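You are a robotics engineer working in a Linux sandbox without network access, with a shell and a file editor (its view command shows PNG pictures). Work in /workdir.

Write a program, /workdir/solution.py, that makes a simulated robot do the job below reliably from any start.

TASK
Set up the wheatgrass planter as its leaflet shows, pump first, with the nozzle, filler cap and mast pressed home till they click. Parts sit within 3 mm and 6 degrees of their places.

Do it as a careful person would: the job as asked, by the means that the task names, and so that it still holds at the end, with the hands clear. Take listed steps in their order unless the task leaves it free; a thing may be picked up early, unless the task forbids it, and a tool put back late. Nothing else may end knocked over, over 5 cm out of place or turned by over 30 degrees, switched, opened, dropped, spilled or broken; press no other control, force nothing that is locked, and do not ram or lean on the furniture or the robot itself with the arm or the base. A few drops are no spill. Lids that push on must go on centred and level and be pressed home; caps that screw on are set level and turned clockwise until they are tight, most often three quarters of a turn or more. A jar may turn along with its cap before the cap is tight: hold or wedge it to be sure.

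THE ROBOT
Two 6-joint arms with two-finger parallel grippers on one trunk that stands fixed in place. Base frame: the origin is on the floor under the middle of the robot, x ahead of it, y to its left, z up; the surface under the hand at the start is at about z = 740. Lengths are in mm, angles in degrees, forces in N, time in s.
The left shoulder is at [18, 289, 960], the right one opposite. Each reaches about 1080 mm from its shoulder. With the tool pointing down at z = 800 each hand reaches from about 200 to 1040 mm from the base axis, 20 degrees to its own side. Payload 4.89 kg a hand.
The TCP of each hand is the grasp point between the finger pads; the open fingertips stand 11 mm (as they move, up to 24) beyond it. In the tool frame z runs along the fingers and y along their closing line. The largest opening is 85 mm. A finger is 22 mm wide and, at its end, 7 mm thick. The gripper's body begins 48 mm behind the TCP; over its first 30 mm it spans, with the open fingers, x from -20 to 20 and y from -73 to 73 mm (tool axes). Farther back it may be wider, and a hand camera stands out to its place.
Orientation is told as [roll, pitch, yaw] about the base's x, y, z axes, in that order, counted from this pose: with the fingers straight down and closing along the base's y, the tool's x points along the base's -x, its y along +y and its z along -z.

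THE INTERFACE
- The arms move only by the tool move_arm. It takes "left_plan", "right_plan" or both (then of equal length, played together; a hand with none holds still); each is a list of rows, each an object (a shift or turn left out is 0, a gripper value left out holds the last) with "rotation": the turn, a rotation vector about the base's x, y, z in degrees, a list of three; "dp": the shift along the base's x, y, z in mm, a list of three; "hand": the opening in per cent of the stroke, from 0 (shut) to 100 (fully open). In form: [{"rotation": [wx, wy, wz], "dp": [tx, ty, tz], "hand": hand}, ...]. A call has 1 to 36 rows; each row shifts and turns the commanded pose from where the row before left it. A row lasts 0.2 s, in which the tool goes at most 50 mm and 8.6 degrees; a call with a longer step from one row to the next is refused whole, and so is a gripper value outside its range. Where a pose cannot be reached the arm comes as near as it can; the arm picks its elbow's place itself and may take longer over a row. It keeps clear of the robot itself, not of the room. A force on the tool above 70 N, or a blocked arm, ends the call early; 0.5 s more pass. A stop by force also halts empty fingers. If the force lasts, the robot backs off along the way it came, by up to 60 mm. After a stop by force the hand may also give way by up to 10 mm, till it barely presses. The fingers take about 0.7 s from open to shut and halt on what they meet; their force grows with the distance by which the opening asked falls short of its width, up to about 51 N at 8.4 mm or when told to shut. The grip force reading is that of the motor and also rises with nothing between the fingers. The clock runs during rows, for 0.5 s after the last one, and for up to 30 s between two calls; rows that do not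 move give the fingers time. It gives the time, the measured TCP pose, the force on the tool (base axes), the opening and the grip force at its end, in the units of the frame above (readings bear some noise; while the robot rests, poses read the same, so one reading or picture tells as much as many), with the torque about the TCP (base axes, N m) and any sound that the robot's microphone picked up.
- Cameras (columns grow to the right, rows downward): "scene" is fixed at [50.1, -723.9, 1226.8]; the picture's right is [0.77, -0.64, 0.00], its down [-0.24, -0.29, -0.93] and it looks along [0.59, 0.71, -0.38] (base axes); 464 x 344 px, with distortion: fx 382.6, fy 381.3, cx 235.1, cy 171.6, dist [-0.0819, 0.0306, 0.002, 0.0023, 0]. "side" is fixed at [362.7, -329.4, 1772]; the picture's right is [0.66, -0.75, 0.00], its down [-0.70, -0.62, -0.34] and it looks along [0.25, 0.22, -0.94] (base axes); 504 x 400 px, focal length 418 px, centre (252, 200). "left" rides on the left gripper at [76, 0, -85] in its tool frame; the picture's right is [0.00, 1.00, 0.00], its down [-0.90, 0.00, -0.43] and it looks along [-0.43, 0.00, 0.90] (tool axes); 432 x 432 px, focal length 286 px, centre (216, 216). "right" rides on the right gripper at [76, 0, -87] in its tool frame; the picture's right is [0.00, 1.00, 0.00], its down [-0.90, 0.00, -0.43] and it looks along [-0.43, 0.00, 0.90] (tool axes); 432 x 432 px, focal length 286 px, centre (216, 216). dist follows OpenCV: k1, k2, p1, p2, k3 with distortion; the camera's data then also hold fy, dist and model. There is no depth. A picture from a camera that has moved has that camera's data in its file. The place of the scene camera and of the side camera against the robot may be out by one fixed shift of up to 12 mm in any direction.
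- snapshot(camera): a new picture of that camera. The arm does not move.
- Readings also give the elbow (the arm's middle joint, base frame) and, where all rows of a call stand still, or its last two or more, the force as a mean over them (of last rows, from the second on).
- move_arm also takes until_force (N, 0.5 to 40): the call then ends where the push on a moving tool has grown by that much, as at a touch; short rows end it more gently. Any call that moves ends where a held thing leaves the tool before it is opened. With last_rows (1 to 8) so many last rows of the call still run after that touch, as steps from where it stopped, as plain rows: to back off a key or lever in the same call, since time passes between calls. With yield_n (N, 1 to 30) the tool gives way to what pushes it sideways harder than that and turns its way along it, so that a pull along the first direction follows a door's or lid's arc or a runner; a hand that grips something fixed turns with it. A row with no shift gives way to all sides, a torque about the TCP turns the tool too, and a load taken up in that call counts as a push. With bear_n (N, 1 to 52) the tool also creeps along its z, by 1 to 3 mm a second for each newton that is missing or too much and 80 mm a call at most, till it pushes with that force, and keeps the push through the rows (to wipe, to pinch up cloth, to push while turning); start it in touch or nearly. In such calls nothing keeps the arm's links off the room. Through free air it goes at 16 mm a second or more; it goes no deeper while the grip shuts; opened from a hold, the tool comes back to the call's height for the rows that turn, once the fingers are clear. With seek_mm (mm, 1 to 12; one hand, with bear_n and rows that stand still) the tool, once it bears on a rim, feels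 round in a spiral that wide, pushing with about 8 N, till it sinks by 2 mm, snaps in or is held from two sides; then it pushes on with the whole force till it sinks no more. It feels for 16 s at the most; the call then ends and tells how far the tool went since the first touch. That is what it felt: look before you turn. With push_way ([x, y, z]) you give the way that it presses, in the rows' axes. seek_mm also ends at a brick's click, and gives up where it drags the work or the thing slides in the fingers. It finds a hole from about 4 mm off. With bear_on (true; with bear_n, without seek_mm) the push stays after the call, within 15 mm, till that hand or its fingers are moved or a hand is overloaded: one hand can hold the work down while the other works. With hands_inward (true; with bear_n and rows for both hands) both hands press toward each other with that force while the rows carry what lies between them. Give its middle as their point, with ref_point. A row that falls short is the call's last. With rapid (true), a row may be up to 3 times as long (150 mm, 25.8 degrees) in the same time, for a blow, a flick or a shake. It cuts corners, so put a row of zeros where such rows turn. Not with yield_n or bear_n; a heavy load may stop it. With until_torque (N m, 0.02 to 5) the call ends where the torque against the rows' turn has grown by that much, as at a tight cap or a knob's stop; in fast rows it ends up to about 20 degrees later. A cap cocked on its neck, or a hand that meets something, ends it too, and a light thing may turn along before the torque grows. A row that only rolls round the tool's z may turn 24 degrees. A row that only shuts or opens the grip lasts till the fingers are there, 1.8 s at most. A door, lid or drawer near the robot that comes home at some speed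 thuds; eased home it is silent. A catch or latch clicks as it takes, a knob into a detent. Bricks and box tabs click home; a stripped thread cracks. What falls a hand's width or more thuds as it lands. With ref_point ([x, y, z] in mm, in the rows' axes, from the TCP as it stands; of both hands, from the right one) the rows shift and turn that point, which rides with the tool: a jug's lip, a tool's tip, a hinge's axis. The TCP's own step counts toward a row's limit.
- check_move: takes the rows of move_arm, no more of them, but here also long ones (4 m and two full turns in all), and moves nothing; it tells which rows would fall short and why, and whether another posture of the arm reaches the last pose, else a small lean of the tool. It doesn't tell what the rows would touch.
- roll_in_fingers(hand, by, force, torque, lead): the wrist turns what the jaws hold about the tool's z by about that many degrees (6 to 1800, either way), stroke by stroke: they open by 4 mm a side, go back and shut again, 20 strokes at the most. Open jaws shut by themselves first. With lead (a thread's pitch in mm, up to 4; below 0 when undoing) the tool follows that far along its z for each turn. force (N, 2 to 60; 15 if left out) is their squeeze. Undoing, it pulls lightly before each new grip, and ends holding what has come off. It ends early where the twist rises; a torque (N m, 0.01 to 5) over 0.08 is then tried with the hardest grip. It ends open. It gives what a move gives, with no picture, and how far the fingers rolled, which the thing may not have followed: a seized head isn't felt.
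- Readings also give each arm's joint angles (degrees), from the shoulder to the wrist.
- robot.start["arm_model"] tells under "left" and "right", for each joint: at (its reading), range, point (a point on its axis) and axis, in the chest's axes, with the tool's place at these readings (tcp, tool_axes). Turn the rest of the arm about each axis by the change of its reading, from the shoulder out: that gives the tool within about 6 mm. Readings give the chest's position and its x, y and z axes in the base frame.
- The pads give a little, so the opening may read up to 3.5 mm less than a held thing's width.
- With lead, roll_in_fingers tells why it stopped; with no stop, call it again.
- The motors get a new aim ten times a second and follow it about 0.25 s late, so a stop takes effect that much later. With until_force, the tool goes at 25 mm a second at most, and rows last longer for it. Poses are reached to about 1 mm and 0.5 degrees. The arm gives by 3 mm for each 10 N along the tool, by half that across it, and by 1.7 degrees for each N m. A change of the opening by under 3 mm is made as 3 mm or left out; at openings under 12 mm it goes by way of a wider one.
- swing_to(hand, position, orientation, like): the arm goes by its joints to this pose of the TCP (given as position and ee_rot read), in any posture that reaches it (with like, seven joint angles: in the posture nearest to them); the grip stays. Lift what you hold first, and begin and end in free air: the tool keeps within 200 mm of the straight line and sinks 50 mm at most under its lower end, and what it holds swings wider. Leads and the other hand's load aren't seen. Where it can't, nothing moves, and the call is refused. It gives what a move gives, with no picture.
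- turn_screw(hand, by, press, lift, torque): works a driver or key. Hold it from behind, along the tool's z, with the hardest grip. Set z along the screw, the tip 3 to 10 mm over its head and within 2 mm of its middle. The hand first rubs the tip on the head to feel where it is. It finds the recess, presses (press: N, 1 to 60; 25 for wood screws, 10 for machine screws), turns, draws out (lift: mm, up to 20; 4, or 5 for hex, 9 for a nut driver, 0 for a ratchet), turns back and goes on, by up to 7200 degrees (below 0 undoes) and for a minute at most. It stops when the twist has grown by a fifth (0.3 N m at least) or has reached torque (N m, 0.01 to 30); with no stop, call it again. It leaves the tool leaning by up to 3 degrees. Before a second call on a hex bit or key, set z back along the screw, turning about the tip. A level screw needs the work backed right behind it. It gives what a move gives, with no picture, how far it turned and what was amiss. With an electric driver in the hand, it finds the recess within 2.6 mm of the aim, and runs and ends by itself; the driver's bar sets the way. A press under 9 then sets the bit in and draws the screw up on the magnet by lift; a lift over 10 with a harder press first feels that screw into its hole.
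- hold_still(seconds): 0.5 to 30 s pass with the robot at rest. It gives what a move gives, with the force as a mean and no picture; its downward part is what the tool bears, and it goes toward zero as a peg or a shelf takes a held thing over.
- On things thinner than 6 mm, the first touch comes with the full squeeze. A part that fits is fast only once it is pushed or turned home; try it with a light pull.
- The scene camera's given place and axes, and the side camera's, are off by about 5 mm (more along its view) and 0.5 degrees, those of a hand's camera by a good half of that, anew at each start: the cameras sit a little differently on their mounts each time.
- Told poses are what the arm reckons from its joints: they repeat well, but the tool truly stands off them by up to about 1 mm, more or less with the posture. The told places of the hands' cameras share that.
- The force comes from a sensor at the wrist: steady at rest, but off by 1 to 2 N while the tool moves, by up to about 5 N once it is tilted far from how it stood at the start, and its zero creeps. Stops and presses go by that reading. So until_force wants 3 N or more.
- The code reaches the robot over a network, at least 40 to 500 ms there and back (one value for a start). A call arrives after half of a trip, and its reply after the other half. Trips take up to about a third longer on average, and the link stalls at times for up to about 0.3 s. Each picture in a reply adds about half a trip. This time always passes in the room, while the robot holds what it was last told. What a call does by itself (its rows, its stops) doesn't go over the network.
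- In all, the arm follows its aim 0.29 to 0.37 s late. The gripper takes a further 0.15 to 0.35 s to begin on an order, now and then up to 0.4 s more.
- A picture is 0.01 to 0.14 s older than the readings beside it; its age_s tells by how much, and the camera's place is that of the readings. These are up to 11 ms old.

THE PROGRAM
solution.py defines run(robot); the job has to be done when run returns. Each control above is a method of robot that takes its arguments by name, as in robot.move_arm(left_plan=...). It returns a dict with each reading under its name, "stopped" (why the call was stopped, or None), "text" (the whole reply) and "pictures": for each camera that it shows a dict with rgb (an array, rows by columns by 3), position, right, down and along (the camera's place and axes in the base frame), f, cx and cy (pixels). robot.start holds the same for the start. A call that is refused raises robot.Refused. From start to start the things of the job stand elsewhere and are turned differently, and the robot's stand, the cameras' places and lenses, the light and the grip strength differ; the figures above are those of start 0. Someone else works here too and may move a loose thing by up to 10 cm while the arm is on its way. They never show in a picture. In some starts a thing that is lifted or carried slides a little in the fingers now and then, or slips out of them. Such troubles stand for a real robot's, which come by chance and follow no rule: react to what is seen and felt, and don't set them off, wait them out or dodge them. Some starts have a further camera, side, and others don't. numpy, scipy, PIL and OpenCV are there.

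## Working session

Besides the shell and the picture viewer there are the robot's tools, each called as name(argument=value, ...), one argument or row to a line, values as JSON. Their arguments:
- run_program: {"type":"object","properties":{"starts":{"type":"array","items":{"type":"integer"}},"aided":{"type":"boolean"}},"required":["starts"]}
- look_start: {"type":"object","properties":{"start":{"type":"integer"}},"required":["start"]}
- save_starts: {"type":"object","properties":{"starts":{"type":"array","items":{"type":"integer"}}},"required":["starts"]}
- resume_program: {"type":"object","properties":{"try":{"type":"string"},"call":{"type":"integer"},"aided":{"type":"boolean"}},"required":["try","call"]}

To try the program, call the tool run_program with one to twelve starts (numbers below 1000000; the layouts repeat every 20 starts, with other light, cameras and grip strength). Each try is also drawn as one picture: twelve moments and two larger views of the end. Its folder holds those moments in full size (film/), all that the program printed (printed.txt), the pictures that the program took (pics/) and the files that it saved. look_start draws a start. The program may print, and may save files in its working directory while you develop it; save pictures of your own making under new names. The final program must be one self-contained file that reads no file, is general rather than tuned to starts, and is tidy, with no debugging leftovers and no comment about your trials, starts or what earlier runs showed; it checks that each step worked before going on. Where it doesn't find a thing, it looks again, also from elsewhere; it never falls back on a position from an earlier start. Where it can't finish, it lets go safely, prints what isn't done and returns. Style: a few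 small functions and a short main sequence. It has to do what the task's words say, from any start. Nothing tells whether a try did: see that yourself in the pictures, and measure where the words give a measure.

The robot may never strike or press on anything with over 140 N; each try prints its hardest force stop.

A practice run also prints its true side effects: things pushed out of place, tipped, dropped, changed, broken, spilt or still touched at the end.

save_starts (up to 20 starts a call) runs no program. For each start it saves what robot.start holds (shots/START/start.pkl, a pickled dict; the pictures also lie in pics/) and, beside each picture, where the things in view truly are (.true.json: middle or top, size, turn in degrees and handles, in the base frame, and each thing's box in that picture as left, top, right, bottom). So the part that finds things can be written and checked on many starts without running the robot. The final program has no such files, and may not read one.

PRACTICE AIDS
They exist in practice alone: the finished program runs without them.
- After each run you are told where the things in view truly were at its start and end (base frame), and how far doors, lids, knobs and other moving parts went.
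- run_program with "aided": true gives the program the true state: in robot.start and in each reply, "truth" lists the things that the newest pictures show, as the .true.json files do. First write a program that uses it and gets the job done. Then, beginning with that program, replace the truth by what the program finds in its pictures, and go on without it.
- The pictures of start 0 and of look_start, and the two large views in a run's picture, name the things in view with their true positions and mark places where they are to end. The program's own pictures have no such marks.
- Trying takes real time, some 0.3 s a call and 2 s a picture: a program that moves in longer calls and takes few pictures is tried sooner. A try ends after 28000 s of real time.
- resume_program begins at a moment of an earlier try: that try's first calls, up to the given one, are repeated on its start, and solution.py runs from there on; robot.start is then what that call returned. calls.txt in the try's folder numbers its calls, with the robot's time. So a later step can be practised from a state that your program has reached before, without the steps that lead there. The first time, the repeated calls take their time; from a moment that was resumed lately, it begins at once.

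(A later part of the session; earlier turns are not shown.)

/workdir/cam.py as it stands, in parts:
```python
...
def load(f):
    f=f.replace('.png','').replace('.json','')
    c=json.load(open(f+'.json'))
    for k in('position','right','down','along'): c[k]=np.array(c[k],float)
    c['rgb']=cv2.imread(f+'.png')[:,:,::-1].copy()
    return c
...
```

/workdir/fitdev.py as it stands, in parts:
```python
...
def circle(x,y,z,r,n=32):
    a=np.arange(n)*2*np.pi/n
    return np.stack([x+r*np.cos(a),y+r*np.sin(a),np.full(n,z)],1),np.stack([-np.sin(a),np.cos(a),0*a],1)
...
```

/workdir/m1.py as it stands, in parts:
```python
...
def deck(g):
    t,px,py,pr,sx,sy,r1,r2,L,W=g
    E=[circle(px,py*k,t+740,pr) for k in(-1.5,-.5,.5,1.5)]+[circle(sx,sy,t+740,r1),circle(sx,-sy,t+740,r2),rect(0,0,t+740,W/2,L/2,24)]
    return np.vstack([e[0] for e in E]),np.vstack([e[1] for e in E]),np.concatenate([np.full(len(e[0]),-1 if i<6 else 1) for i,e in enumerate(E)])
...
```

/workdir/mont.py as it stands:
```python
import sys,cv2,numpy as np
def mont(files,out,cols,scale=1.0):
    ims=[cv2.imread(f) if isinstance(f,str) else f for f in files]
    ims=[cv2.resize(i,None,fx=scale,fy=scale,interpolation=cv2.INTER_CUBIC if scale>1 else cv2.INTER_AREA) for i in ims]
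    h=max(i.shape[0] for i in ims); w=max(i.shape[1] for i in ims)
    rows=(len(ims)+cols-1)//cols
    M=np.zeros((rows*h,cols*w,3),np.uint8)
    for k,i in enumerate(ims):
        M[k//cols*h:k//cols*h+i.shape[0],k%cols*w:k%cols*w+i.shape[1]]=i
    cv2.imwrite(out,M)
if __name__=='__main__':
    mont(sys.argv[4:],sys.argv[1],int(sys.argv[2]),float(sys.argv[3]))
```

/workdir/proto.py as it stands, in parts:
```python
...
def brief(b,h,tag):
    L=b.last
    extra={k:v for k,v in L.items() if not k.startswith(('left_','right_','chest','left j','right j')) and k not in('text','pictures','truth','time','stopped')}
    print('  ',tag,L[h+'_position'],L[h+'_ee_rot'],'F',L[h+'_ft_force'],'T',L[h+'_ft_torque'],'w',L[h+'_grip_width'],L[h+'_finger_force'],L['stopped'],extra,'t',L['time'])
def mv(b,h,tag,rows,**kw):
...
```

```bash
mkdir -p /workdir/src && cd /workdir && cat > src/a_shapes.py <<'E'
"""Sets up the wheatgrass planter as its leaflet shows.

The hand cameras are calibrated on the deck. Every part is then found by its outline, taken,
checked in the fingers, set in its place by touch and checked once more. Lengths are in mm,
angles in degrees; poses are 4 x 4 matrices in the base frame.
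"""
from dataclasses import dataclass

import cv2
import numpy as np
from scipy.optimize import least_squares
from scipy.spatial.transform import Rotation

UP = np.array([0., 0., 1.])


class Trouble(Exception):
    """A step did not work."""


# ---------------------------------------------------------------- poses

def pose(position=(0, 0, 0), yaw=0., turn=(0, 0, 0)):
    """The pose at a position, turned by yaw and then by a rotation vector."""
    matrix = np.eye(4)
    rotation = Rotation.from_rotvec(turn, degrees=True) * Rotation.from_euler('z', yaw, degrees=True)
    matrix[:3, :3], matrix[:3, 3] = rotation.as_matrix(), position
    return matrix


def moved(at, shift=(0, 0, 0), turn=(0, 0, 0)):
    """A pose shifted and turned about its own origin, along the base's axes."""
    matrix = pose(turn=turn) @ at
    matrix[:3, 3] = at[:3, 3] + shift
    return matrix


def apply(at, points):
    return np.asarray(points) @ at[:3, :3].T + at[:3, 3]


def yaw_of(at):
    return np.degrees(np.arctan2(at[1, 0] - at[0, 1], at[0, 0] + at[1, 1]))


def tilt_of(at):
    return np.degrees(np.arccos(np.clip(at[2, 2], -1, 1)))


def wrap(angle, period=360):
    return (angle + period / 2) % period - period / 2


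def apart(a, b):
    """The level distance between two poses."""
    return np.linalg.norm(a[:2, 3] - b[:2, 3])


def unit(vectors):
    return vectors / np.maximum(np.linalg.norm(vectors, axis=-1, keepdims=True), 1e-9)


# ---------------------------------------------------------------- shapes
# A shape is a table of points on a thing's edges. Each row holds a point, the normals of the two
# faces that meet there and the thing's tone. A point lies on the outline seen by a camera if just
# one of its two faces looks at that camera.

@dataclass
class Tone:
    weights: tuple      # the mix of red, green and blue that falls at the outline
    step: float         # a clear fall, relative to the brightness
    chroma: tuple
    spread: float


TONES = {
    'black': Tone((-.33, -.33, -.33), .55, (0, 0), .13),
    'white': Tone((.33, .33, .33), .25, (0, .01), .09),
    'clear': Tone((-1, 1, 1), .14, (-.045, -.04), .045),
    'brown': Tone((.5, -.3, -1.2), .55, (.2, .24), .2),
    'red': Tone((1, -.6, -.4), .5, (1, .58), .6),
    'yellow': Tone((.5, .5, -1), .4, (.2, .75), .38),
    'blue': Tone((-.7, -.3, 1), .4, (-.3, -.66), .33),
    'teal': Tone((-1, .5, .5), .35, (-.62, -.34), .33),
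}


def edge_rows(points, first, second, tone):
    points, first, second = np.broadcast_arrays(points, first, second)
    index = np.full((len(points), 1), list(TONES).index(tone))
    return np.hstack([points, unit(first), unit(second), index])


def lathe(profile, tone, walls=(), at=(0, 0), hole=False, count=28):
    """A convex round body (or a round hole) from (radius, height) pairs listed from below.

    walls numbers the stretches of the profile that are true surfaces.
    """
    def ring(radius, height, shift=0.):
        angle = (np.arange(count) + shift) * 2 * np.pi / count
        return np.stack([radius * np.cos(angle), radius * np.sin(angle), np.full(count, height)], 1)

    steps = np.diff(np.array(profile, float), axis=0)
    faces = [(0, -1)] + [(-dz if hole else dz, -dr) for dr, dz in steps] + [(0, 1)]
    rows = [edge_rows(ring(*corner), ring(*faces[i]), ring(*faces[i + 1]), tone)
            for i, corner in enumerate(profile)]
    for i in walls:
        count_along = max(1, int(steps[i, 1] / 6))
        for share in (np.arange(count_along) + .5) / count_along:
            rows.append(edge_rows(ring(*(profile[i] + share * steps[i])), ring(*faces[i + 1], -.5),
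                                  ring(*faces[i + 1], .5), tone))
    rows = np.vstack(rows)
    rows[:, :2] += at
    return rows


def block(size, heights, tone, at=(0, 0), flat=False, corner=2.):
    """A box between two heights; a flat one is just its top face, seen against anything."""
    half = np.array([size[0], size[1], heights[1] - heights[0]]) / 2
    middle, axes, rows = np.array([*at, np.mean(heights)]), np.eye(3), []
    for along, a, b in ((0, 1, 2), (1, 0, 2), (2, 0, 1))[:2 if flat else 3]:
        reach = max(half[along] - corner, 0)
        offsets = np.linspace(-reach, reach, int(np.clip(reach / 2, 1, 20)) + 1)[:, None] * axes[along]
        for first in (axes[a], -axes[a]):
            for second in (axes[b], -axes[b])[:1 if flat else 2]:
                normals = (UP + first / 5, first / 5 - UP) if flat else (first, second)
                rows.append(edge_rows(middle + (first + second) * half + offsets, *normals, tone))
    return np.vstack(rows)


def placed(shape, at):
    turn = at[:3, :3].T
    return np.hstack([apply(at, shape[:, :3]), shape[:, 3:6] @ turn, shape[:, 6:9] @ turn, shape[:, 9:]])


# The planter's own frame: x to its back, y to its left, z up from the table under the tank.
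POT_HOLES = [(14, -96), (14, -32), (14, 32), (14, 96)]
CAP_HOLE, FLOAT_HOLE, CRADLE, SOCKET = (-32, 64), (-32, -64), (-24, 0), (69, 0)

SHAPES = {
    'tank': np.vstack([block((112, 280), (0, 70), 'white', flat=True, corner=4),
                       block((15, 25.4), (0, 67.7), 'black', SOCKET, flat=True)]),
    'deck': np.vstack([block((102, 270), (0, 8), 'teal', corner=4),
                       lathe([(10.5, 0), (10.5, 8)], 'teal', at=CAP_HOLE, hole=True, count=20),
                       lathe([(8.6, 0), (8.6, 8)], 'teal', at=FLOAT_HOLE, hole=True, count=20),
                       *[lathe([(17.5, 0), (17.5, 8)], 'teal', at=at, hole=True) for at in POT_HOLES]]),
    'mast': np.vstack([block((10, 18), (142.4, 162.2), 'black'), block((48, 48), (0, 6), 'black', corner=6)]),
    'hood': np.vstack([block((44, 220), (0, 16), 'white', (-55, 0), corner=9),
                       block((10.6, 18.6), (0, 19.5), 'black', flat=True)]),
    'pump': block((26, 36), (0, 27), 'black'),
    'nozzle': lathe([(9, 0), (10.7, 13), (10.7, 21.3)], 'blue', walls=[1]),
    'pot': lathe([(13, 0), (23, 30), (23, 32.5), (17.3, 43)], 'black'),
    'pod': lathe([(10.3, 0), (12.6, 48)], 'brown', walls=[0]),
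    'dome': lathe([(20.7, 0), (20.7, 25), (16, 31), (8, 34)], 'clear', walls=[0, 1]),
    'float': lathe([(11.2, 38.5), (11.2, 53.3)], 'red', walls=[0]),
    'cap': lathe([(14, 8), (14, 22.3)], 'yellow', walls=[0]),
}


def fingertip(opening):
    """How far the fingertips stand beyond the TCP."""
    return np.sqrt(57 ** 2 - (opening / 2 - 6) ** 2) - 32.8


def hand_boxes(opening):
    """The hand as boxes (least and greatest x, y, z) in the frame of its pose, z pointing up."""
    gap, tip = opening / 2, -fingertip(opening)
    sides = [(-11, 11, gap, gap + 14, tip, tip + 50), (-19, 19, gap + 2, gap + 24, tip + 40, 50),
             (-19, 19, gap + 2, min(gap + 44, 75), tip + 48, 60)]
    mirrored = [(x0, x1, -y1, -y0, z0, z1) for x0, x1, y0, y1, z0, z1 in sides]
    return np.array(sides + mirrored + [(-20, 20, -73, 73, 48, 80), (-100, 0, -25, 25, 68, 120),
                                        (-45, 45, -45, 45, 78, 250)])


def corners(box):
    return np.array([(x, y, z) for x in box[:2] for y in box[2:4] for z in box[4:]])
E
cat > src/b_vision.py <<'E'


# ---------------------------------------------------------------- seeing

def balanced(rgb):
    """The picture scaled so that the grey of the table is neutral and about 1."""
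    image = rgb.astype(np.float32) + 1
    pixels = cv2.blur(image, (5, 5))[::4, ::4].reshape(-1, 3)
    pixels = pixels[(pixels.min(1) > 45) & (pixels.max(1) < 245)]
    casts, cast = np.log(pixels / pixels[:, 1:2]), np.zeros(3)
    for width in (.3, .15, .08, .05):
        distance = np.abs(casts - cast).max(1)
        grey = distance <= max(width, np.percentile(distance, 5))
        cast = np.median(casts[grey], 0)
    return (image / np.exp(cast) / np.median(pixels[grey, 1])).astype(np.float32)


class View:
    """A picture of a hand's camera, with the pose of the hand at that time."""

    def __init__(self, picture, hand, opening, mount):
        self.hand, self.opening = hand, opening
        self.focal, self.centre = picture['f'], np.array([picture['cx'], picture['cy']])
        self.told = pose(picture['position'])
        axes = np.stack([picture[axis] for axis in ('right', 'down', 'along')], 1)
        self.told[:3, :3] = Rotation.from_matrix(axes).as_matrix()
        self.image = cv2.GaussianBlur(balanced(picture['rgb']), (0, 0), .6)
        self.size = np.array(self.image.shape[1::-1])
        self.remount(mount)

    def mounted(self, mount):
        return self.told @ pose(mount[:3], turn=mount[3:])

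    def remount(self, mount):
        """Corrects the camera's pose by the error of its mount and masks the fingers."""
        self.camera = self.mounted(mount)
        self.free = np.zeros(self.image.shape[:2], np.uint8)
        self.free[2:-2, 2:-2] = 1
        for box in hand_boxes(self.opening)[:7]:
            self.hide(apply(self.hand, corners(box)))

    def hide(self, points):
        hull = cv2.convexHull(self.project(points).round().astype(np.int32))
        cv2.fillConvexPoly(self.free, hull, 0)
        cv2.polylines(self.free, [hull], True, 0, 5)

    def project(self, points, camera=None):
        camera = self.camera if camera is None else camera
        local = (points - camera[:3, 3]) @ camera[:3, :3]
        return self.centre + self.focal * local[..., :2] / np.maximum(local[..., 2:], 15)

    def cells(self, pixels):
        """Row and column indices; what lies outside falls on the masked border."""
        column, row = np.moveaxis(np.clip(pixels, 0, self.size - 1).astype(int), -1, 0)
        return row, column

    def sees(self, pixels):
        return self.free[self.cells(pixels)] > 0

    def colours(self, pixels):
        return self.image[self.cells(pixels)]


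TONE_TABLE = np.array([(*tone.weights, tone.step, *tone.chroma, tone.spread) for tone in TONES.values()])


def chroma(colours):
    red, green, blue = np.moveaxis(colours, -1, 0)
    return np.stack([red - green, (red + green) / 2 - blue], -1) / (colours.mean(-1)[..., None] + .15)


def likeness(colours, tones):
    """How well colours match tones (rows of TONE_TABLE), from 0 to 1."""
    distance = np.linalg.norm(chroma(colours) - tones[..., 4:6], axis=-1) / tones[..., 6]
    return np.clip(3 - 2 * distance, 0, 1)


def outline(shape, shifts, view):
    """For a shape at many shifts: which shift, point, outward normal and tone of outline points."""
    rays = shifts - view.camera[:3, 3]
    first, second = ((shape[:, :3] * normal).sum(1) + rays @ normal.T
                     for normal in (shape[:, 3:6], shape[:, 6:9]))
    which, row = np.nonzero(first * second < 0)
    normals = unit(np.abs(second[which, row, None]) * shape[row, 3:6]
                   + np.abs(first[which, row, None]) * shape[row, 6:9])
    return which, shape[row, :3] + shifts[which], normals, TONE_TABLE[shape[row, 9].astype(int)]


def scores(shape, shifts, views, margin):
    """The share of a shape's outline that the views show, for each shift."""
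    shown, seen = np.zeros(len(shifts)), np.zeros(len(shifts))
    for view in views:
        which, points, normals, tones = outline(shape, shifts, view)
        inner, outer = view.project(points - margin * normals), view.project(points + margin * normals)
        inside, outside = view.colours(inner), view.colours(outer)
        fall = ((inside - outside) * tones[:, :3]).sum(1) / (inside + outside).mean(1) * 2
        weight = (view.sees(inner) & view.sees(outer)) * unit(view.camera[:3, 3] - points)[:, 2] ** 3
        weight /= np.bincount(which)[which]
        shown += np.bincount(which, weight * likeness(inside, tones) * np.clip(fall / tones[:, 3], 0, 1),
                             len(shifts))
        seen += np.bincount(which, weight, len(shifts))
    return shown / np.maximum(seen, .3)


def score(shape, at, views, margin=2.):
    return scores(placed(shape, at), np.zeros((1, 3)), views, margin)[0]


def edges(shape, view, reach):
    """Outline points with the pixels of the edges found near them, and their normals in the picture."""
    _, points, normals, tones = outline(shape, np.zeros((1, 3)), view)
    pixels, normals = view.project(points), unit(normals @ view.camera[:3, :2])
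    widths = np.maximum(reach * view.focal / np.linalg.norm(points - view.camera[:3, 3], axis=1), 2)
    keep = view.sees(pixels + normals * widths[:, None]) & view.sees(pixels - normals * widths[:, None])
    points, pixels, normals, tones, widths = (a[keep] for a in (points, pixels, normals, tones, widths))
    if not len(points):
        return points, pixels, normals
    steps = np.arange(-widths.max() - 1, widths.max() + 1.1, .25)
    grid = (pixels[:, None] + steps[:, None] * normals[:, None] - .5).astype(np.float32)
    colours = cv2.remap(view.image, grid[..., 0], grid[..., 1], cv2.INTER_LINEAR)
    profile = (colours * tones[:, None, :3]).sum(2)
    fall, steps = profile[:, :-6] - profile[:, 6:], steps[3:-3]
    peaks = (fall >= np.roll(fall, 1, 1)) & (fall >= np.roll(fall, -1, 1)) & (np.abs(steps) < widths[:, None])
    merit = fall * peaks * (1 - .5 * (steps / widths[:, None]) ** 2)
    found = merit.max(1) > .12 * tones[:, 3] * colours.mean((1, 2))
    return points[found], (pixels + steps[merit.argmax(1), None] * normals)[found], normals[found]


def robust(misses, start):
    return least_squares(misses, start, loss='cauchy', f_scale=.6, diff_step=None, x_scale=1., max_nfev=25).x


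LEVEL = np.eye(6)[[0, 1, 5]] * 10
LOOSE = np.eye(6) * 10


def fit(shape, at, views, freedom=LEVEL, reaches=(4, 2, 1.2)):
    """The pose at which a shape's outline lies on the pictures' edges.

    Each row of freedom is a shift and a turn of the size that the pose may be out by.
    """
    def changed(amounts):
        change = amounts @ freedom
        return moved(at, change[:3], change[3:])

    amounts = np.zeros(len(freedom))
    for reach in reaches:
        now = changed(amounts)
        found = [(view, *edges(placed(shape, now), view, reach)) for view in views]

        def misses(trial):
            change = changed(trial) @ np.linalg.inv(now)
            return np.concatenate([((view.project(apply(change, points)) - pixels) * normals).sum(1) / reach
                                   for view, points, pixels, normals in found] + [trial / 2])
        amounts = robust(misses, amounts)
    return changed(amounts)


def search(shape, stances, area, views, step, count=1):
    """The best poses, with their scores, of a shape that stands in one of some ways in an area.

    stances are poses about the origin; area is (least x, greatest x, least y, greatest y).
    """
    grid = np.stack(np.meshgrid(np.arange(*area[:2], step), np.arange(*area[2:], step), [0.]), -1).reshape(-1, 3)
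    main, tone = shape[shape[:, 9] == shape[0, 9]], TONE_TABLE[int(shape[0, 9])]
    hits = []
    for stance in stances:
        shifts, turned = grid, placed(shape, stance)
        for thinning, share in ((max(1, len(shape) // 40), .25), (1, 0)):
            rating = scores(turned[::thinning], shifts, views, step * .9)
            best = np.argsort(-rating)[:60 * count]
            shifts, rating = shifts[best], rating[best]
        hits += [(value, moved(stance, shift)) for value, shift in zip(rating, shifts)]
    hits.sort(key=lambda hit: -hit[0])
    picked = []
    for _, at in hits:
        if len(picked) < count and all(apart(at, other) > 20 for other in picked):
            picked.append(at)
    fitted = [fit(shape, at, views, reaches=(step * 1.3, 2.5, 1.5)) for at in picked]
    return sorted(((score(shape, at, views), at) for at in fitted), key=lambda hit: -hit[0])


def calibrate(views, deck):
    """The error of a camera's mount and the deck's pose that make all views of the deck agree."""
    def deck_at(values):
        return moved(deck, values[6:9], (0, 0, values[9]))

    values = np.zeros(10)
    for reach in (14, 10, 7, 4, 2.5, 1.5, 1.5):
        now = deck_at(values)
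        found = [(view, *edges(placed(SHAPES['deck'], now), view, reach)) for view in views]

        def misses(trial):
            change = deck_at(trial) @ np.linalg.inv(now)
            return np.concatenate(
                [((view.project(apply(change, points), view.mounted(trial[:6])) - pixels) * normals).sum(1) / reach
                 for view, points, pixels, normals in found] + [trial[:3] / 20, trial[3:6] / 2, trial[8:9] / 10])
        values = robust(misses, values)
        for view in views:
            view.remount(values[:6])
    return values[:6], deck_at(values)
E
cat > dev.py <<'E'
import glob,json,sys,time,os,numpy as np,cv2
from mont import mont
src=''.join(open(f).read() for f in sorted(glob.glob('/workdir/src/[a-y]_*.py')))
exec(compile(src,'solution','exec'))
def pic(f):
    f=f.replace('.png','').replace('.json','')
    c=json.load(open(f+'.json')); c['rgb']=cv2.imread(f+'.png')[:,:,::-1].copy(); return c
def handpose(p,r):
    m=pose(p); m[:3,:3]=Rotation.from_euler('xyz',r,degrees=True).as_matrix(); return m
def view_of(f,w=85,mount=np.zeros(6)):
    c=pic(f); h='left' if 'left' in f else 'right'
    A=np.stack([c['right'],c['down'],c['along']],1)
    B=np.stack([[0,1,0],[.9,0,.43]/np.hypot(.9,.43),[.43,0,-.9]/np.hypot(.9,.43)],1)
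    H=np.eye(4); H[:3,:3]=Rotation.from_matrix(A@B.T).as_matrix(); H[:3,3]=np.array(c['position'])-H[:3,:3]@[-76,0,86]
    v=View(c,H,w,mount); v.rgb=c['rgb']; v.name=f; return v
def draw(v,items=(),s=2,box=None,mask=True,reach=None):
    im=cv2.resize(v.rgb[:,:,::-1],None,fx=s,fy=s,interpolation=cv2.INTER_CUBIC)
    if mask:
        cs,_=cv2.findContours(cv2.resize(v.free,None,fx=s,fy=s,interpolation=cv2.INTER_NEAREST),cv2.RETR_LIST,cv2.CHAIN_APPROX_SIMPLE); cv2.drawContours(im,cs,-1,(0,255,255),1)
    for shape,at in items:
        sh=placed(shape,at)
        P=v.project(outline(sh,np.zeros((1,3)),v)[1])
        for u,w in P*s:
            if abs(u)<5000 and abs(w)<5000: cv2.circle(im,(int(u),int(w)),1,(0,0,255),-1)
        if reach:
            for u,w in edges(sh,v,reach)[1]*s: cv2.circle(im,(int(u),int(w)),1,(0,255,0),-1)
    if box is not None: im=im[max(box[1],0)*s:box[3]*s,max(box[0],0)*s:box[2]*s]
    return im
E
cat > t1.py <<'E'
from dev import *
for s in (20,21,22,23):
    meta=json.load(open(f'runs/008_start{s}/meta.json'))
    fs=[f for f in sorted(glob.glob(f'runs/008_start{s}/pics/*.png')) if '/000_' not in f]
    T=[t for t in meta[3]['truth'] if 'deck' in t['name']][0]
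    for h in('left','right'):
        V=[view_of(f) for f,m in zip(fs,meta) if m['h']==h][:8]
        t0=time.time()
        hits=search(SHAPES['deck'],[pose((0,0,740),y) for y in range(0,360,6)],(550,950,-200,350),V[4:5],10)
        t1=time.time()
        m,d=calibrate(V,hits[0][1])
        print(s,h,round(hits[0][0],2),m.round(2),d[:3,3].round(2),round(yaw_of(d),2),'true',T['centre'],T['yaw']+90,'score',score(SHAPES['deck'],d,V).round(2),'t %.1f %.1f'%(t1-t0,time.time()-t1))
        np.save(f'runs/008_start{s}/{h}.npy',m)
mont([draw(v,[(SHAPES['deck'],d)],1) for v in V[2:8]],'v/a.png',3)
E
python3 t1.py
```

```text
20 left 1.0 [-2.74  0.08  1.95 -0.17 -0.28  0.26] [784.89   2.98 738.68] 0.57 true [785.0, 3.0, 755.0] 1.0 score 0.97 t 1.8 0.2
20 right 0.97 [ 0.94  0.08  8.6   0.09  0.2  -0.08] [786.05   4.26 737.71] 0.69 true [785.0, 3.0, 755.0] 1.0 score 0.97 t 1.6 0.2
21 left 1.0 [-0.66  0.33  0.39  0.1   0.15  0.2 ] [791.02  47.34 739.43] -5.56 true [791.0, 48.0, 755.0] -6.0 score 0.98 t 1.6 0.2
21 right 1.0 [ 1.37 -0.6   1.18  0.14 -0.08 -0.11] [791.51  46.65 739.07] -5.6 true [791.0, 48.0, 755.0] -6.0 score 0.98 t 1.6 0.2
22 left 0.99 [1.68 0.88 2.81 0.28 0.36 0.06] [789.61 -20.01 740.55] -0.99 true [789.0, -19.0, 755.0] -1.0 score 0.97 t 1.6 0.2
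22 right 1.0 [-0.79  0.49 -0.97  0.27  0.03 -0.22] [788.93 -20.41 739.84] -0.96 true [789.0, -19.0, 755.0] -1.0 score 0.98 t 1.6 0.2
23 left 1.0 [-1.45  1.11  1.36  0.29  0.06 -0.01] [796.95  74.7  739.97] -5.33 true [796.0, 75.0, 755.0] -5.0 score 0.99 t 1.6 0.3
23 right 0.98 [-0.66 -0.53 -3.57 -0.1  -0.09  0.2 ] [797.1   74.97 739.71] -5.38 true [796.0, 75.0, 755.0] -5.0 score 0.99 t 1.6 0.2
```

```bash
cd /workdir && python3 - <<'E'
import re
a=open('src/a_shapes.py').read()
i=a.index('@dataclass\nclass Tone'); j=a.index('def edge_rows')
a=a[:i]+'''# For each tone: the mix of red, green and blue that falls at its outline, a clear fall relative
# to the brightness, its chroma (two values), the spread of that, and its range of brightness.
TONES = {
    'black': (-.33, -.33, -.33, .55, 0, 0, .13, 0, .75),
    'white': (.33, .33, .33, .25, 0, .01, .09, .7, 9),
    'clear': (-1, 1, 1, .14, -.05, -.04, .035, .4, 9),
    'brown': (.5, -.3, -1.2, .55, .2, .24, .18, 0, 9),
    'red': (1, -.6, -.4, .5, 1, .58, .5, 0, 9),
    'yellow': (.5, .5, -1, .4, .18, .75, .3, 0, 9),
    'blue': (-.7, -.3, 1, .4, -.28, -.66, .27, 0, 9),
    'teal': (-1, .5, .5, .35, -.62, -.34, .28, 0, 9),
}
TONE_TABLE = np.array(list(TONES.values()))


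'''+a[j:]
i=a.index('SHAPES = {'); j=a.index('def fingertip')
a=a[:i]+'''
@dataclass
class Kind:
    """How a part looks. Its frame is the planter's, with the origin under its middle."""
    shape: np.ndarray
    spot: tuple             # a point on it and the tone there
    period: int = 0         # it looks the same after this turn; 0 if it is round
    step: float = 4         # the grid on which it is searched for


KINDS = {
    'tank': Kind(np.vstack([block((112, 280), (0, 70), 'white', flat=True, corner=4),
                            block((15, 25.4), (0, 67.7), 'black', SOCKET, flat=True)]),
                 ((*SOCKET, 68), 'black'), 360, 6),
    'deck': Kind(np.vstack([block((102, 270), (0, 8), 'teal', corner=4),
                            lathe([(10.5, 0), (10.5, 8)], 'teal', at=CAP_HOLE, hole=True, count=20),
                            lathe([(8.6, 0), (8.6, 8)], 'teal', at=FLOAT_HOLE, hole=True, count=20),
                            *[lathe([(17.5, 0), (17.5, 8)], 'teal', at=at, hole=True) for at in POT_HOLES]]),
                 ((-10, 0, 8), 'teal'), 360, 8),
    'mast': Kind(np.vstack([block((10, 18), (142.4, 162.2), 'black'), block((48, 48), (0, 6), 'black', corner=6)]),
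                 ((0, 0, 157), 'black'), 180),
    'hood': Kind(np.vstack([block((44, 220), (0, 16), 'white', (-55, 0), corner=9),
                            block((10.6, 18.6), (0, 19.5), 'black', flat=True)]),
                 ((0, 0, 19), 'black'), 360, 6),
    'pump': Kind(block((26, 36), (0, 27), 'black'), ((0, 0, 14), 'black'), 180),
    'nozzle': Kind(lathe([(9, 0), (10.7, 13), (10.7, 21.3)], 'blue', walls=[1]), ((0, 0, 14), 'blue')),
    'pot': Kind(lathe([(13, 0), (23, 30), (23, 32.5), (17.3, 43)], 'black'), ((0, 0, 30), 'black')),
    'pod': Kind(lathe([(10.3, 0), (12.6, 48)], 'brown', walls=[0]), ((0, 0, 24), 'brown')),
    'dome': Kind(lathe([(20.7, 0), (20.7, 25), (16, 31), (8, 34)], 'clear', walls=[0, 1]), ((0, 0, 20), 'clear')),
    'float': Kind(lathe([(11.2, 38.5), (11.2, 53.3)], 'red', walls=[0]), ((0, 0, 46), 'red')),
    'cap': Kind(lathe([(14, 8), (14, 22.3)], 'yellow', walls=[0]), ((0, 0, 15), 'yellow')),
}


'''+a[j:]
open('src/a_shapes.py','w').write(a)
b=open('src/b_vision.py').read()
b=re.sub(r"TONE_TABLE = .*\n\n\n","",b)
b=b.replace("""    return np.clip(3 - 2 * distance, 0, 1)
""","""    brightness = colours.mean(-1)
    return np.clip(3 - 2 * distance, 0, 1) * (brightness >= tones[..., 7]) * (brightness <= tones[..., 8])
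""")
i=b.index('def search'); j=b.index('def calibrate')
b=b[:i]+'''def shows(views, points, tone):
    """The share of the views in which points have a tone."""
    votes, seen = 0, 0
    for view in views:
        pixels = view.project(points)
        weight = view.sees(pixels) * unit(view.camera[:3, 3] - points)[..., 2] ** 3
        votes, seen = votes + weight * likeness(view.colours(pixels), np.array(TONES[tone])), seen + weight
    return votes / np.maximum(seen, .1)


def stances(kind, base, sector=180):
    """The base pose of a part turned about the vertical, finely enough for a search."""
    if not kind.period:
        return [base]
    turn = min(np.degrees(1.5 * kind.step / np.abs(kind.shape[:, :2]).max()), 22.5)
    sector = min(sector, kind.period / 2)
    return [moved(base, turn=(0, 0, yaw)) for yaw in np.arange(-sector, sector, turn)]


def search(kind, bases, area, views, count=3):
    """The best scores and poses of a part: one of the base poses, shifted within an area."""
    grid = np.meshgrid(np.arange(*area[:2], kind.step), np.arange(*area[2:], kind.step), [0.])
    grid, hits = np.stack(grid, -1).reshape(-1, 3), []
    for base in bases:
        shifts = grid[shows(views, grid + apply(base, kind.spot[0]), kind.spot[1]) > .4]
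        shape = placed(kind.shape, base)
        for rows in (shape[::max(1, len(shape) // 50)], shape):
            rating = scores(rows, shifts, views, kind.step * .85)
            best = np.argsort(-rating)[:max(30, 600 * count // len(bases))]
            shifts, rating = shifts[best], rating[best]
        hits += [(value, moved(base, shift)) for value, shift in zip(rating[:300], shifts)]
    picked = []
    for _, at in sorted(hits, key=lambda hit: -hit[0]):
        if len(picked) < count and all(apart(at, other) > 20 for other in picked):
            picked.append(at)
    fitted = [fit(kind.shape, at, views, reaches=(kind.step * 1.2, 2.5, 1.5)) for at in picked]
    return sorted(((score(kind.shape, at, views), at) for at in fitted), key=lambda hit: -hit[0])


'''+b[j:]
b=b.replace("SHAPES['deck']","KINDS['deck'].shape")
b=b.replace('''def calibrate(views, deck):
    """The error of a camera's mount and the deck's pose that make all views of the deck agree."""
    def deck_at(values):
        return moved(deck, values[6:9], (0, 0, values[9]))
''','''def calibrate(views, deck, rise):
    """The error of a camera's mount and the deck's pose that make all views of the deck agree.

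    rise is how far the deck's height may be out.
    """
    def deck_at(values):
        return moved(deck, values[6:9] * (1, 1, rise / 10), (0, 0, values[9]))
''')
b=b.replace("    return shown / np.maximum(seen, .3)","    return shown / np.maximum(seen, .25)")
b=b.replace("    shown, seen = np.zeros(len(shifts)), np.zeros(len(shifts))\n","    shown, seen = np.zeros((2, len(shifts)))\n")
open('src/b_vision.py','w').write(b)
E
cat > t2.py <<'E'
from dev import *
N=dict(tank=1,deck=1,mast=1,hood=1,pump=1,nozzle=1,pot=4,pod=4,dome=4,float=1,cap=1)
for s in map(int,sys.argv[1:]):
    meta=json.load(open(f'runs/008_start{s}/meta.json'))
    fs=[f for f in sorted(glob.glob(f'runs/008_start{s}/pics/*.png')) if '/000_' not in f]
    T={(t['name'],tuple(t['centre'])):t for m in meta for t in m['truth']}.values()
    S=[]
    for h in('left','right'):
        V=[view_of(f) for f,m in zip(fs,meta) if m['h']==h][:8]
        K=KINDS['deck']
        hits=search(K,stances(K,pose((0,0,740))),(550,950,-200,350),V[4:5],1)
        m,d=calibrate(V,hits[0][1],0); print(s,h,m.round(2),d[:3,3].round(2)); np.save(f'runs/008_start{s}/{h}.npy',m)
        S+=V[:4]
    items=[]
    for k,n in N.items():
        K=KINDS[k]; t0=time.time()
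        hits=search(K,stances(K,pose((0,0,740))),(300,1060,-460,520),S,n+3)
        out=[]
        for i,(sc,at) in enumerate(hits):
            tt=[np.array(t['centre'][:2])-at[:2,3] for t in T if t['name'].split()[-1]==k]
            e=min(tt,key=np.linalg.norm) if tt else None
            out.append('%.2f(%.0f,%.0f%s)%s'%(sc,at[0,3],at[1,3],',%.0f'%yaw_of(at) if K.period else '','' if e is None or np.linalg.norm(e)>6 else 'e%.1f'%np.linalg.norm(e)))
            if i<n: items.append((K.shape,at))
        print('  ',k,'%.1fs'%(time.time()-t0),' '.join(out))
mont([draw(v,items,2) for v in (S[1],S[5],S[3],S[6])],'v/a.png',2,.8)
E
python3 t2.py 23 22 21 20
```

```text
23 left [-1.46  1.15  1.34  0.3   0.06 -0.  ] [796.94  74.68 740.  ]
23 right [-0.63 -0.44 -3.82 -0.11 -0.09  0.2 ] [797.08  74.97 740.  ]
   tank 52.2s 0.74(625,99,0) 0.58(725,518,-180) 0.50(740,517,178) 0.49(988,244,93)
   deck 6.0s 0.98(797,75,-5)e1.1 0.68(825,72,175) 0.50(803,138,-5) 0.48(791,11,-5)
   mast 9.5s 0.78(702,308,-13) 0.36(905,-179,-78) 0.31(545,48,-1) 0.28(472,-107,-5)
   hood 30.1s 0.79(806,363,-90) 0.50(830,363,-90) 0.37(814,379,-81) 0.36(665,-398,8)
   pump 10.0s 0.61(485,-116,-93) 0.55(655,-176,-89) 0.54(431,18,31) 0.53(761,-124,-92)
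   nozzle 0.2s 1.00(575,-243) 0.12(753,-386) 0.10(753,-361) 0.06(747,-340)
   pot 0.9s 0.93(755,-122)e1.1 0.92(649,-175)e1.2 0.87(482,-114)e0.7 0.81(428,10)e0.8 0.57(895,-193) 0.38(689,305) 0.31(433,35)
   pod 1.0s 0.88(558,-185)e0.4 0.85(844,-139)e1.2 0.83(529,-47)e0.6 0.71(526,39)e0.4 0.49(575,-442) 0.28(1013,469) 0.26(988,469)
   dome 0.9s 0.85(550,343)e0.7 0.78(449,414)e0.5 0.78(405,216)e1.3 0.71(470,246)e0.2 0.33(399,79) 0.31(398,54) 0.21(528,-89)
   float 0.2s 0.98(571,-131)e0.6 0.48(826,-363) 0.43(816,-339) 0.01(898,-94)
   cap 0.6s 1.00(807,-195) 0.44(708,-451) 0.39(573,-442) 0.23(624,-440)
22 left [1.67 0.68 3.33 0.29 0.36 0.06] [789.64 -20.03 740.  ]
22 right [-0.79  0.58 -1.11  0.27  0.03 -0.22] [788.93 -20.39 740.  ]
   tank 48.7s 0.51(620,-1,2) 0.38(664,-437,90) 0.27(685,-449,79) 0.24(752,-444,86)
   deck 6.1s 0.96(789,-20,-1)e1.4 0.67(817,-21,179) 0.47(788,-84,-1) 0.46(790,44,-1)
   mast 7.8s 0.71(778,180,-16) 0.46(455,-32,-87) 0.37(517,-163,86) 0.33(440,-47,-3)
   hood 30.3s 0.81(862,282,-106) 0.49(839,288,-106) 0.38(576,-447,119) 0.31(682,-382,80)
   pump 10.6s 0.66(463,-42,-90) 0.64(504,-152,48) 0.58(588,-210,41) 0.54(504,37,-33)
   nozzle 0.1s 1.00(463,-276) 0.28(766,-459) 0.10(755,-443)
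   pot 0.9s 0.88(502,35)e0.8 0.86(462,-43)e1.5 0.85(584,-208)e1.8 0.84(504,-152)e1.3 0.53(816,504) 0.41(768,190) 0.27(758,-430)
   pod 1.1s 0.90(453,-214)e1.5 0.87(400,-194)e1.0 0.86(808,-201)e0.8 0.86(647,-216)e1.5 0.35(520,450) 0.28(491,456) 0.27(997,468)
   dome 0.9s 0.89(533,253)e0.7 0.84(621,216)e0.7 0.79(705,200)e0.2 0.77(683,309)e0.6 0.31(670,-427) 0.21(655,-443) 0.20(858,240)
   float 0.2s 0.97(572,-280)e1.3 0.61(815,-459) 0.37(817,-440) 0.12(565,499)
   cap 0.6s 0.97(774,-266) 0.47(796,-463) 0.34(591,517) 0.13(1042,379)
21 left [-0.68  0.64 -0.14  0.1   0.15  0.21] [791.01  47.34 740.  ]
21 right [ 1.39 -0.09  0.35  0.15 -0.09 -0.1 ] [791.49  46.64 740.  ]
   tank 58.6s 0.65(625,49,-0) 0.47(804,477,-178) 0.41(988,200,87) 0.26(595,-458,148)
   deck 6.3s 0.97(791,47,-6)e1.2 0.69(819,44,174) 0.48(798,110,-6) 0.48(785,-17,-6)
   mast 8.6s 0.76(709,257,11) 0.33(725,260,-79) 0.28(378,-237,55) 0.24(472,5,42)
   hood 36.9s 0.87(871,316,-90) 0.58(887,316,-90) 0.49(919,317,-90) 0.31(574,-462,-177)
   pump 12.6s 0.78(839,-165,-32)e1.2 0.72(384,-26,46) 0.62(400,-266,-15) 0.57(539,-248,1)
   nozzle 0.2s 0.99(762,-325) 0.29(766,-424) 0.21(755,-403) 0.07(776,-445)
   pot 1.0s 1.00(393,-264)e1.7 0.99(538,-249)e0.9 0.87(467,-4)e0.6 0.86(383,-27)e1.2 0.43(706,489) 0.38(449,-3) 0.34(691,-419)
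   pod 1.1s 0.82(438,-170)e0.8 0.72(857,-242)e2.3 0.70(658,-274)e1.6 0.69(659,-188)e1.8 0.29(514,517) 0.27(538,517) 0.20(1020,419)
   dome 1.0s 1.00(366,219)e1.4 0.90(597,283)e0.1 0.79(453,85)e0.9 0.53(820,236)e0.8 0.36(615,-367) 0.30(953,370) 0.28(803,213)
   float 0.2s 0.96(581,-174)e1.5 0.34(813,-384) 0.32(823,-403) 0.28(830,-423)
   cap 0.6s 1.00(754,-214) 0.42(806,-432) 0.27(781,-408) 0.22(769,-215)
20 left [-2.77  0.53  0.72 -0.2  -0.27  0.28] [784.84   2.98 740.  ]
20 right [ 1.06  1.19  6.54  0.09  0.18 -0.08] [786.02   4.25 740.  ]
   tank 55.6s 0.53(618,0,0) 0.43(432,-13,90) 0.41(432,-72,90) 0.31(649,0,-180)
   deck 6.5s 0.94(786,4,1)e1.2 0.65(814,4,-179) 0.48(787,-60,1) 0.46(785,68,1)
   mast 8.6s 0.60(713,188,-85) 0.26(465,-241,7) 0.26(741,-254,20) 0.20(838,273,-90)
   hood 35.6s 0.86(794,264,-90) 0.59(815,264,-90) 0.56(766,264,-90) 0.34(685,-456,34)
   pump 12.0s 0.78(917,-299,-63)e1.4 0.68(444,-250,1) 0.63(541,-280,10) 0.56(744,-244,-53)
   nozzle 0.1s 0.88(822,-220) 0.45(762,-460) 0.09(752,-440)
   pot 1.0s 0.98(445,-250)e0.6 0.93(538,-278)e0.8 0.91(468,34)e0.3 0.87(737,-243)e1.4 0.50(815,505) 0.44(913,-302) 0.38(701,194)
   pod 1.2s 0.86(741,-309)e1.7 0.78(454,-171)e0.9 0.69(779,-172)e1.2 0.66(635,-189)e1.9 0.34(536,460) 0.31(519,440) 0.31(998,486)
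   dome 1.0s 0.89(611,272)e0.8 0.86(564,199)e0.8 0.80(461,145)e0.7 0.73(474,-29)e0.6 0.30(438,132) 0.24(879,269) 0.23(452,-40)
   float 0.2s 0.96(677,-278)e0.7 0.48(819,-457) 0.12(587,497) 0.10(559,511)
   cap 0.7s 0.99(811,-378) 0.46(807,-461) 0.34(590,516) 0.17(1044,379)
```

View /workdir/v/a.png

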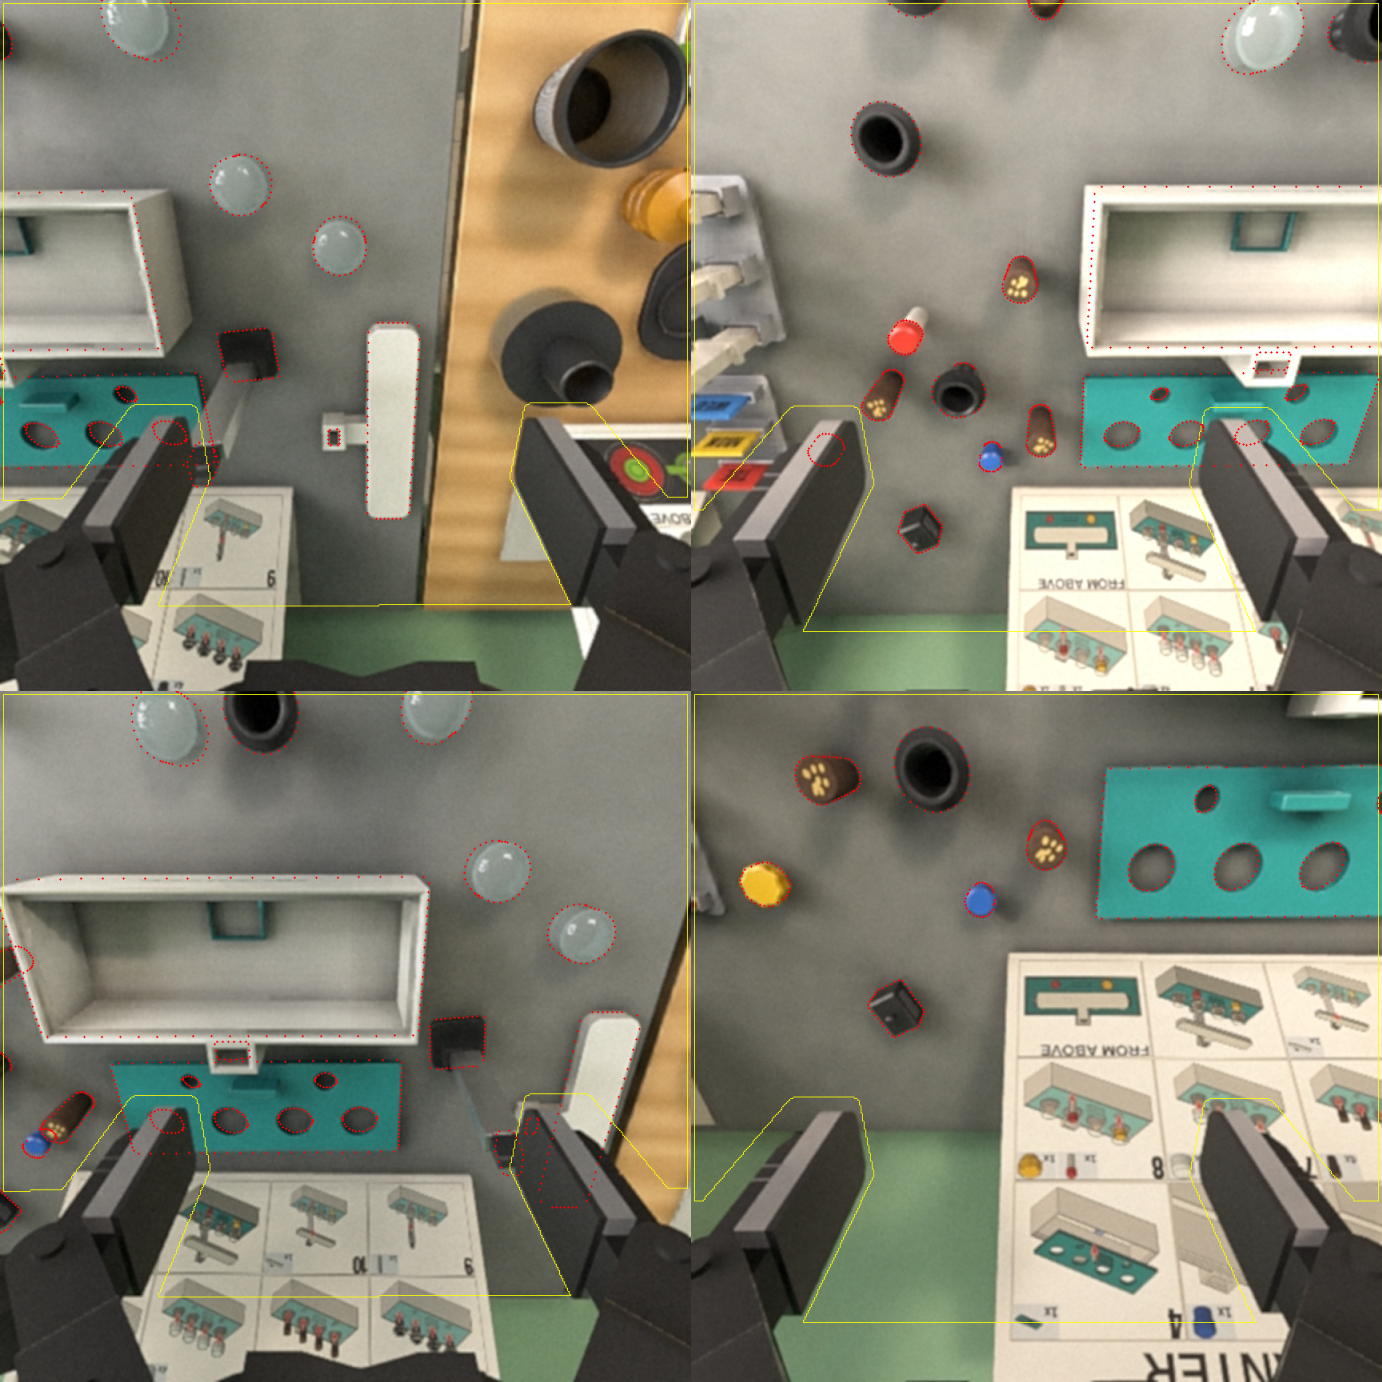

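```bash
cd /workdir && python3 - <<'E'
import pickle,json,glob,numpy as np
s=pickle.load(open('shots/0/start.pkl','rb'))
print(s['arm_model']['right']); print([k for k in s])
far=[]
for i in range(20):
    s=pickle.load(open(f'shots/{i}/start.pkl','rb'))
    T={}
    for f in glob.glob(f'shots/{i}/pics/*.true.json'):
        t=json.load(open(f)); t=t if isinstance(t,list) else t['things']
        for o in t: T[(o['name'],tuple(o['centre']))]=o
    d=[(round(min(np.hypot(o['centre'][0]-18,o['centre'][1]-y) for y in(289,-289))),o['name'].split()[-1],o['centre'][:2],o['yaw']) for o in T.values()]
    print(i,len(T),s['chest position'],sorted(d)[::-1][:2])
E
```

```text
{'at': [-15.84, 3.4, 0.0, 106.6, 109.84, 90.05, -16.07], 'range': [[-170.0, 170.0], [-95.0, 112.0], [0.0, 0.0], [2.0, 164.0], [-66.0, 273.0], [-170.0, 170.0], [-175.0, 175.0]], 'point': [[60.0, -420.0, 0.0], [97.7, -287.2, 0.0], [97.7, -287.2, 0.0], [86.2, -420.1, 424.3], [440.5, -520.7, 290.2], [475.2, -398.5, 290.2], [571.1, -425.8, 189.9]], 'axis': [[0.0, 0.0, 1.0], [0.2729, 0.9621, 0.0], [0.0, 0.0, 0.0], [0.2729, 0.9621, 0.0], [-0.2729, -0.9621, 0.0], [-0.962, 0.2729, 0.0028], [-0.003, -0.0001, -1.0]], 'slides': [False, False, False, False, False, False, False], 'tcp': [570.7, -425.8, 47.9], 'tool_axes': [[-1.0, -0.0042, 0.003], [-0.0042, 1.0, 0.0], [-0.003, -0.0001, -1.0]]}
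['stopped', 'text', 'time', 'left_position', 'left_ee_rot', 'left_ft_force', 'left_ft_torque', 'left_grip_width', 'left_finger_force', 'left_joint angles', 'left_elbow', 'right_position', 'right_ee_rot', 'right_ft_force', 'right_ft_torque', 'right_grip_width', 'right_finger_force', 'right_joint angles', 'right_elbow', 'chest position', 'chest axes', 'pictures', 'arm_model']
0 16 [0.0, 0.1, 960.0] [(898, 'pump', [916.0, -299.0], 27.0), (819, 'deck', [785.0, 3.0], -89.0)]
1 16 [0.1, 0.1, 960.2] [(854, 'hood', [870.0, 350.0], -180.0), (839, 'pod', [856.0, -240.0], -101.0)]
2 16 [-0.0, 0.1, 959.8] [(852, 'hood', [870.0, 314.0], 164.0), (817, 'deck', [789.0, -19.0], -91.0)]
3 16 [0.0, -0.1, 960.1] [(882, 'pump', [894.0, -188.0], -82.0), (839, 'pod', [843.0, -138.0], 147.0)]
4 16 [-0.0, -0.1, 959.9] [(856, 'hood', [870.0, 375.0], -147.0), (849, 'pot', [867.0, -282.0], -7.0)]
5 16 [0.0, 0.0, 959.9] [(823, 'pod', [841.0, -271.0], 118.0), (814, 'pot', [823.0, -166.0], -106.0)]
6 16 [0.2, 0.0, 960.0] [(856, 'hood', [872.0, 350.0], -3.0), (829, 'pot', [846.0, -324.0], 94.0)]
7 16 [-0.0, -0.1, 959.9] [(831, 'pod', [845.0, -205.0], 45.0), (767, 'pod', [756.0, -80.0], 124.0)]
8 16 [0.1, 0.1, 960.0] [(807, 'hood', [825.0, 284.0], 179.0), (793, 'pot', [808.0, -355.0], 26.0)]
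9 16 [-0.1, 0.1, 960.0] [(889, 'pot', [907.0, -281.0], -82.0), (845, 'pump', [859.0, -207.0], -3.0)]
10 16 [-0.1, -0.2, 960.0] [(865, 'hood', [870.0, 436.0], -176.0), (800, 'dome', [817.0, 329.0], -165.0)]
11 16 [-0.0, 0.1, 960.0] [(819, 'pod', [785.0, 2.0], -101.0), (803, 'hood', [805.0, 447.0], -180.0)]
12 16 [-0.0, 0.0, 960.0] [(883, 'pump', [895.0, -187.0], -40.0), (821, 'pot', [830.0, -169.0], 171.0)]
13 16 [0.1, 0.0, 960.0] [(870, 'hood', [887.0, 320.0], 179.0), (815, 'pod', [813.0, -109.0], 120.0)]
14 16 [0.1, 0.1, 960.1] [(992, 'pump', [1008.0, -220.0], 53.0), (943, 'hood', [957.0, 377.0], 175.0)]
15 16 [0.0, -0.1, 959.9] [(835, 'pot', [848.0, -194.0], 60.0), (811, 'hood', [817.0, 429.0], -180.0)]
16 16 [0.0, 0.2, 960.0] [(789, 'pump', [807.0, -278.0], 51.0), (763, 'deck', [745.0, 57.0], -87.0)]
17 16 [-0.0, 0.0, 960.0] [(774, 'pod', [781.0, -158.0], -71.0), (750, 'deck', [734.0, 66.0], -92.0)]
18 16 [-0.3, -0.1, 960.0] [(798, 'pod', [815.0, -324.0], -41.0), (779, 'pod', [796.0, -258.0], 23.0)]
19 16 [0.1, -0.1, 960.0] [(867, 'pump', [881.0, -206.0], 36.0), (754, 'float', [765.0, -186.0], 110.0)]
```

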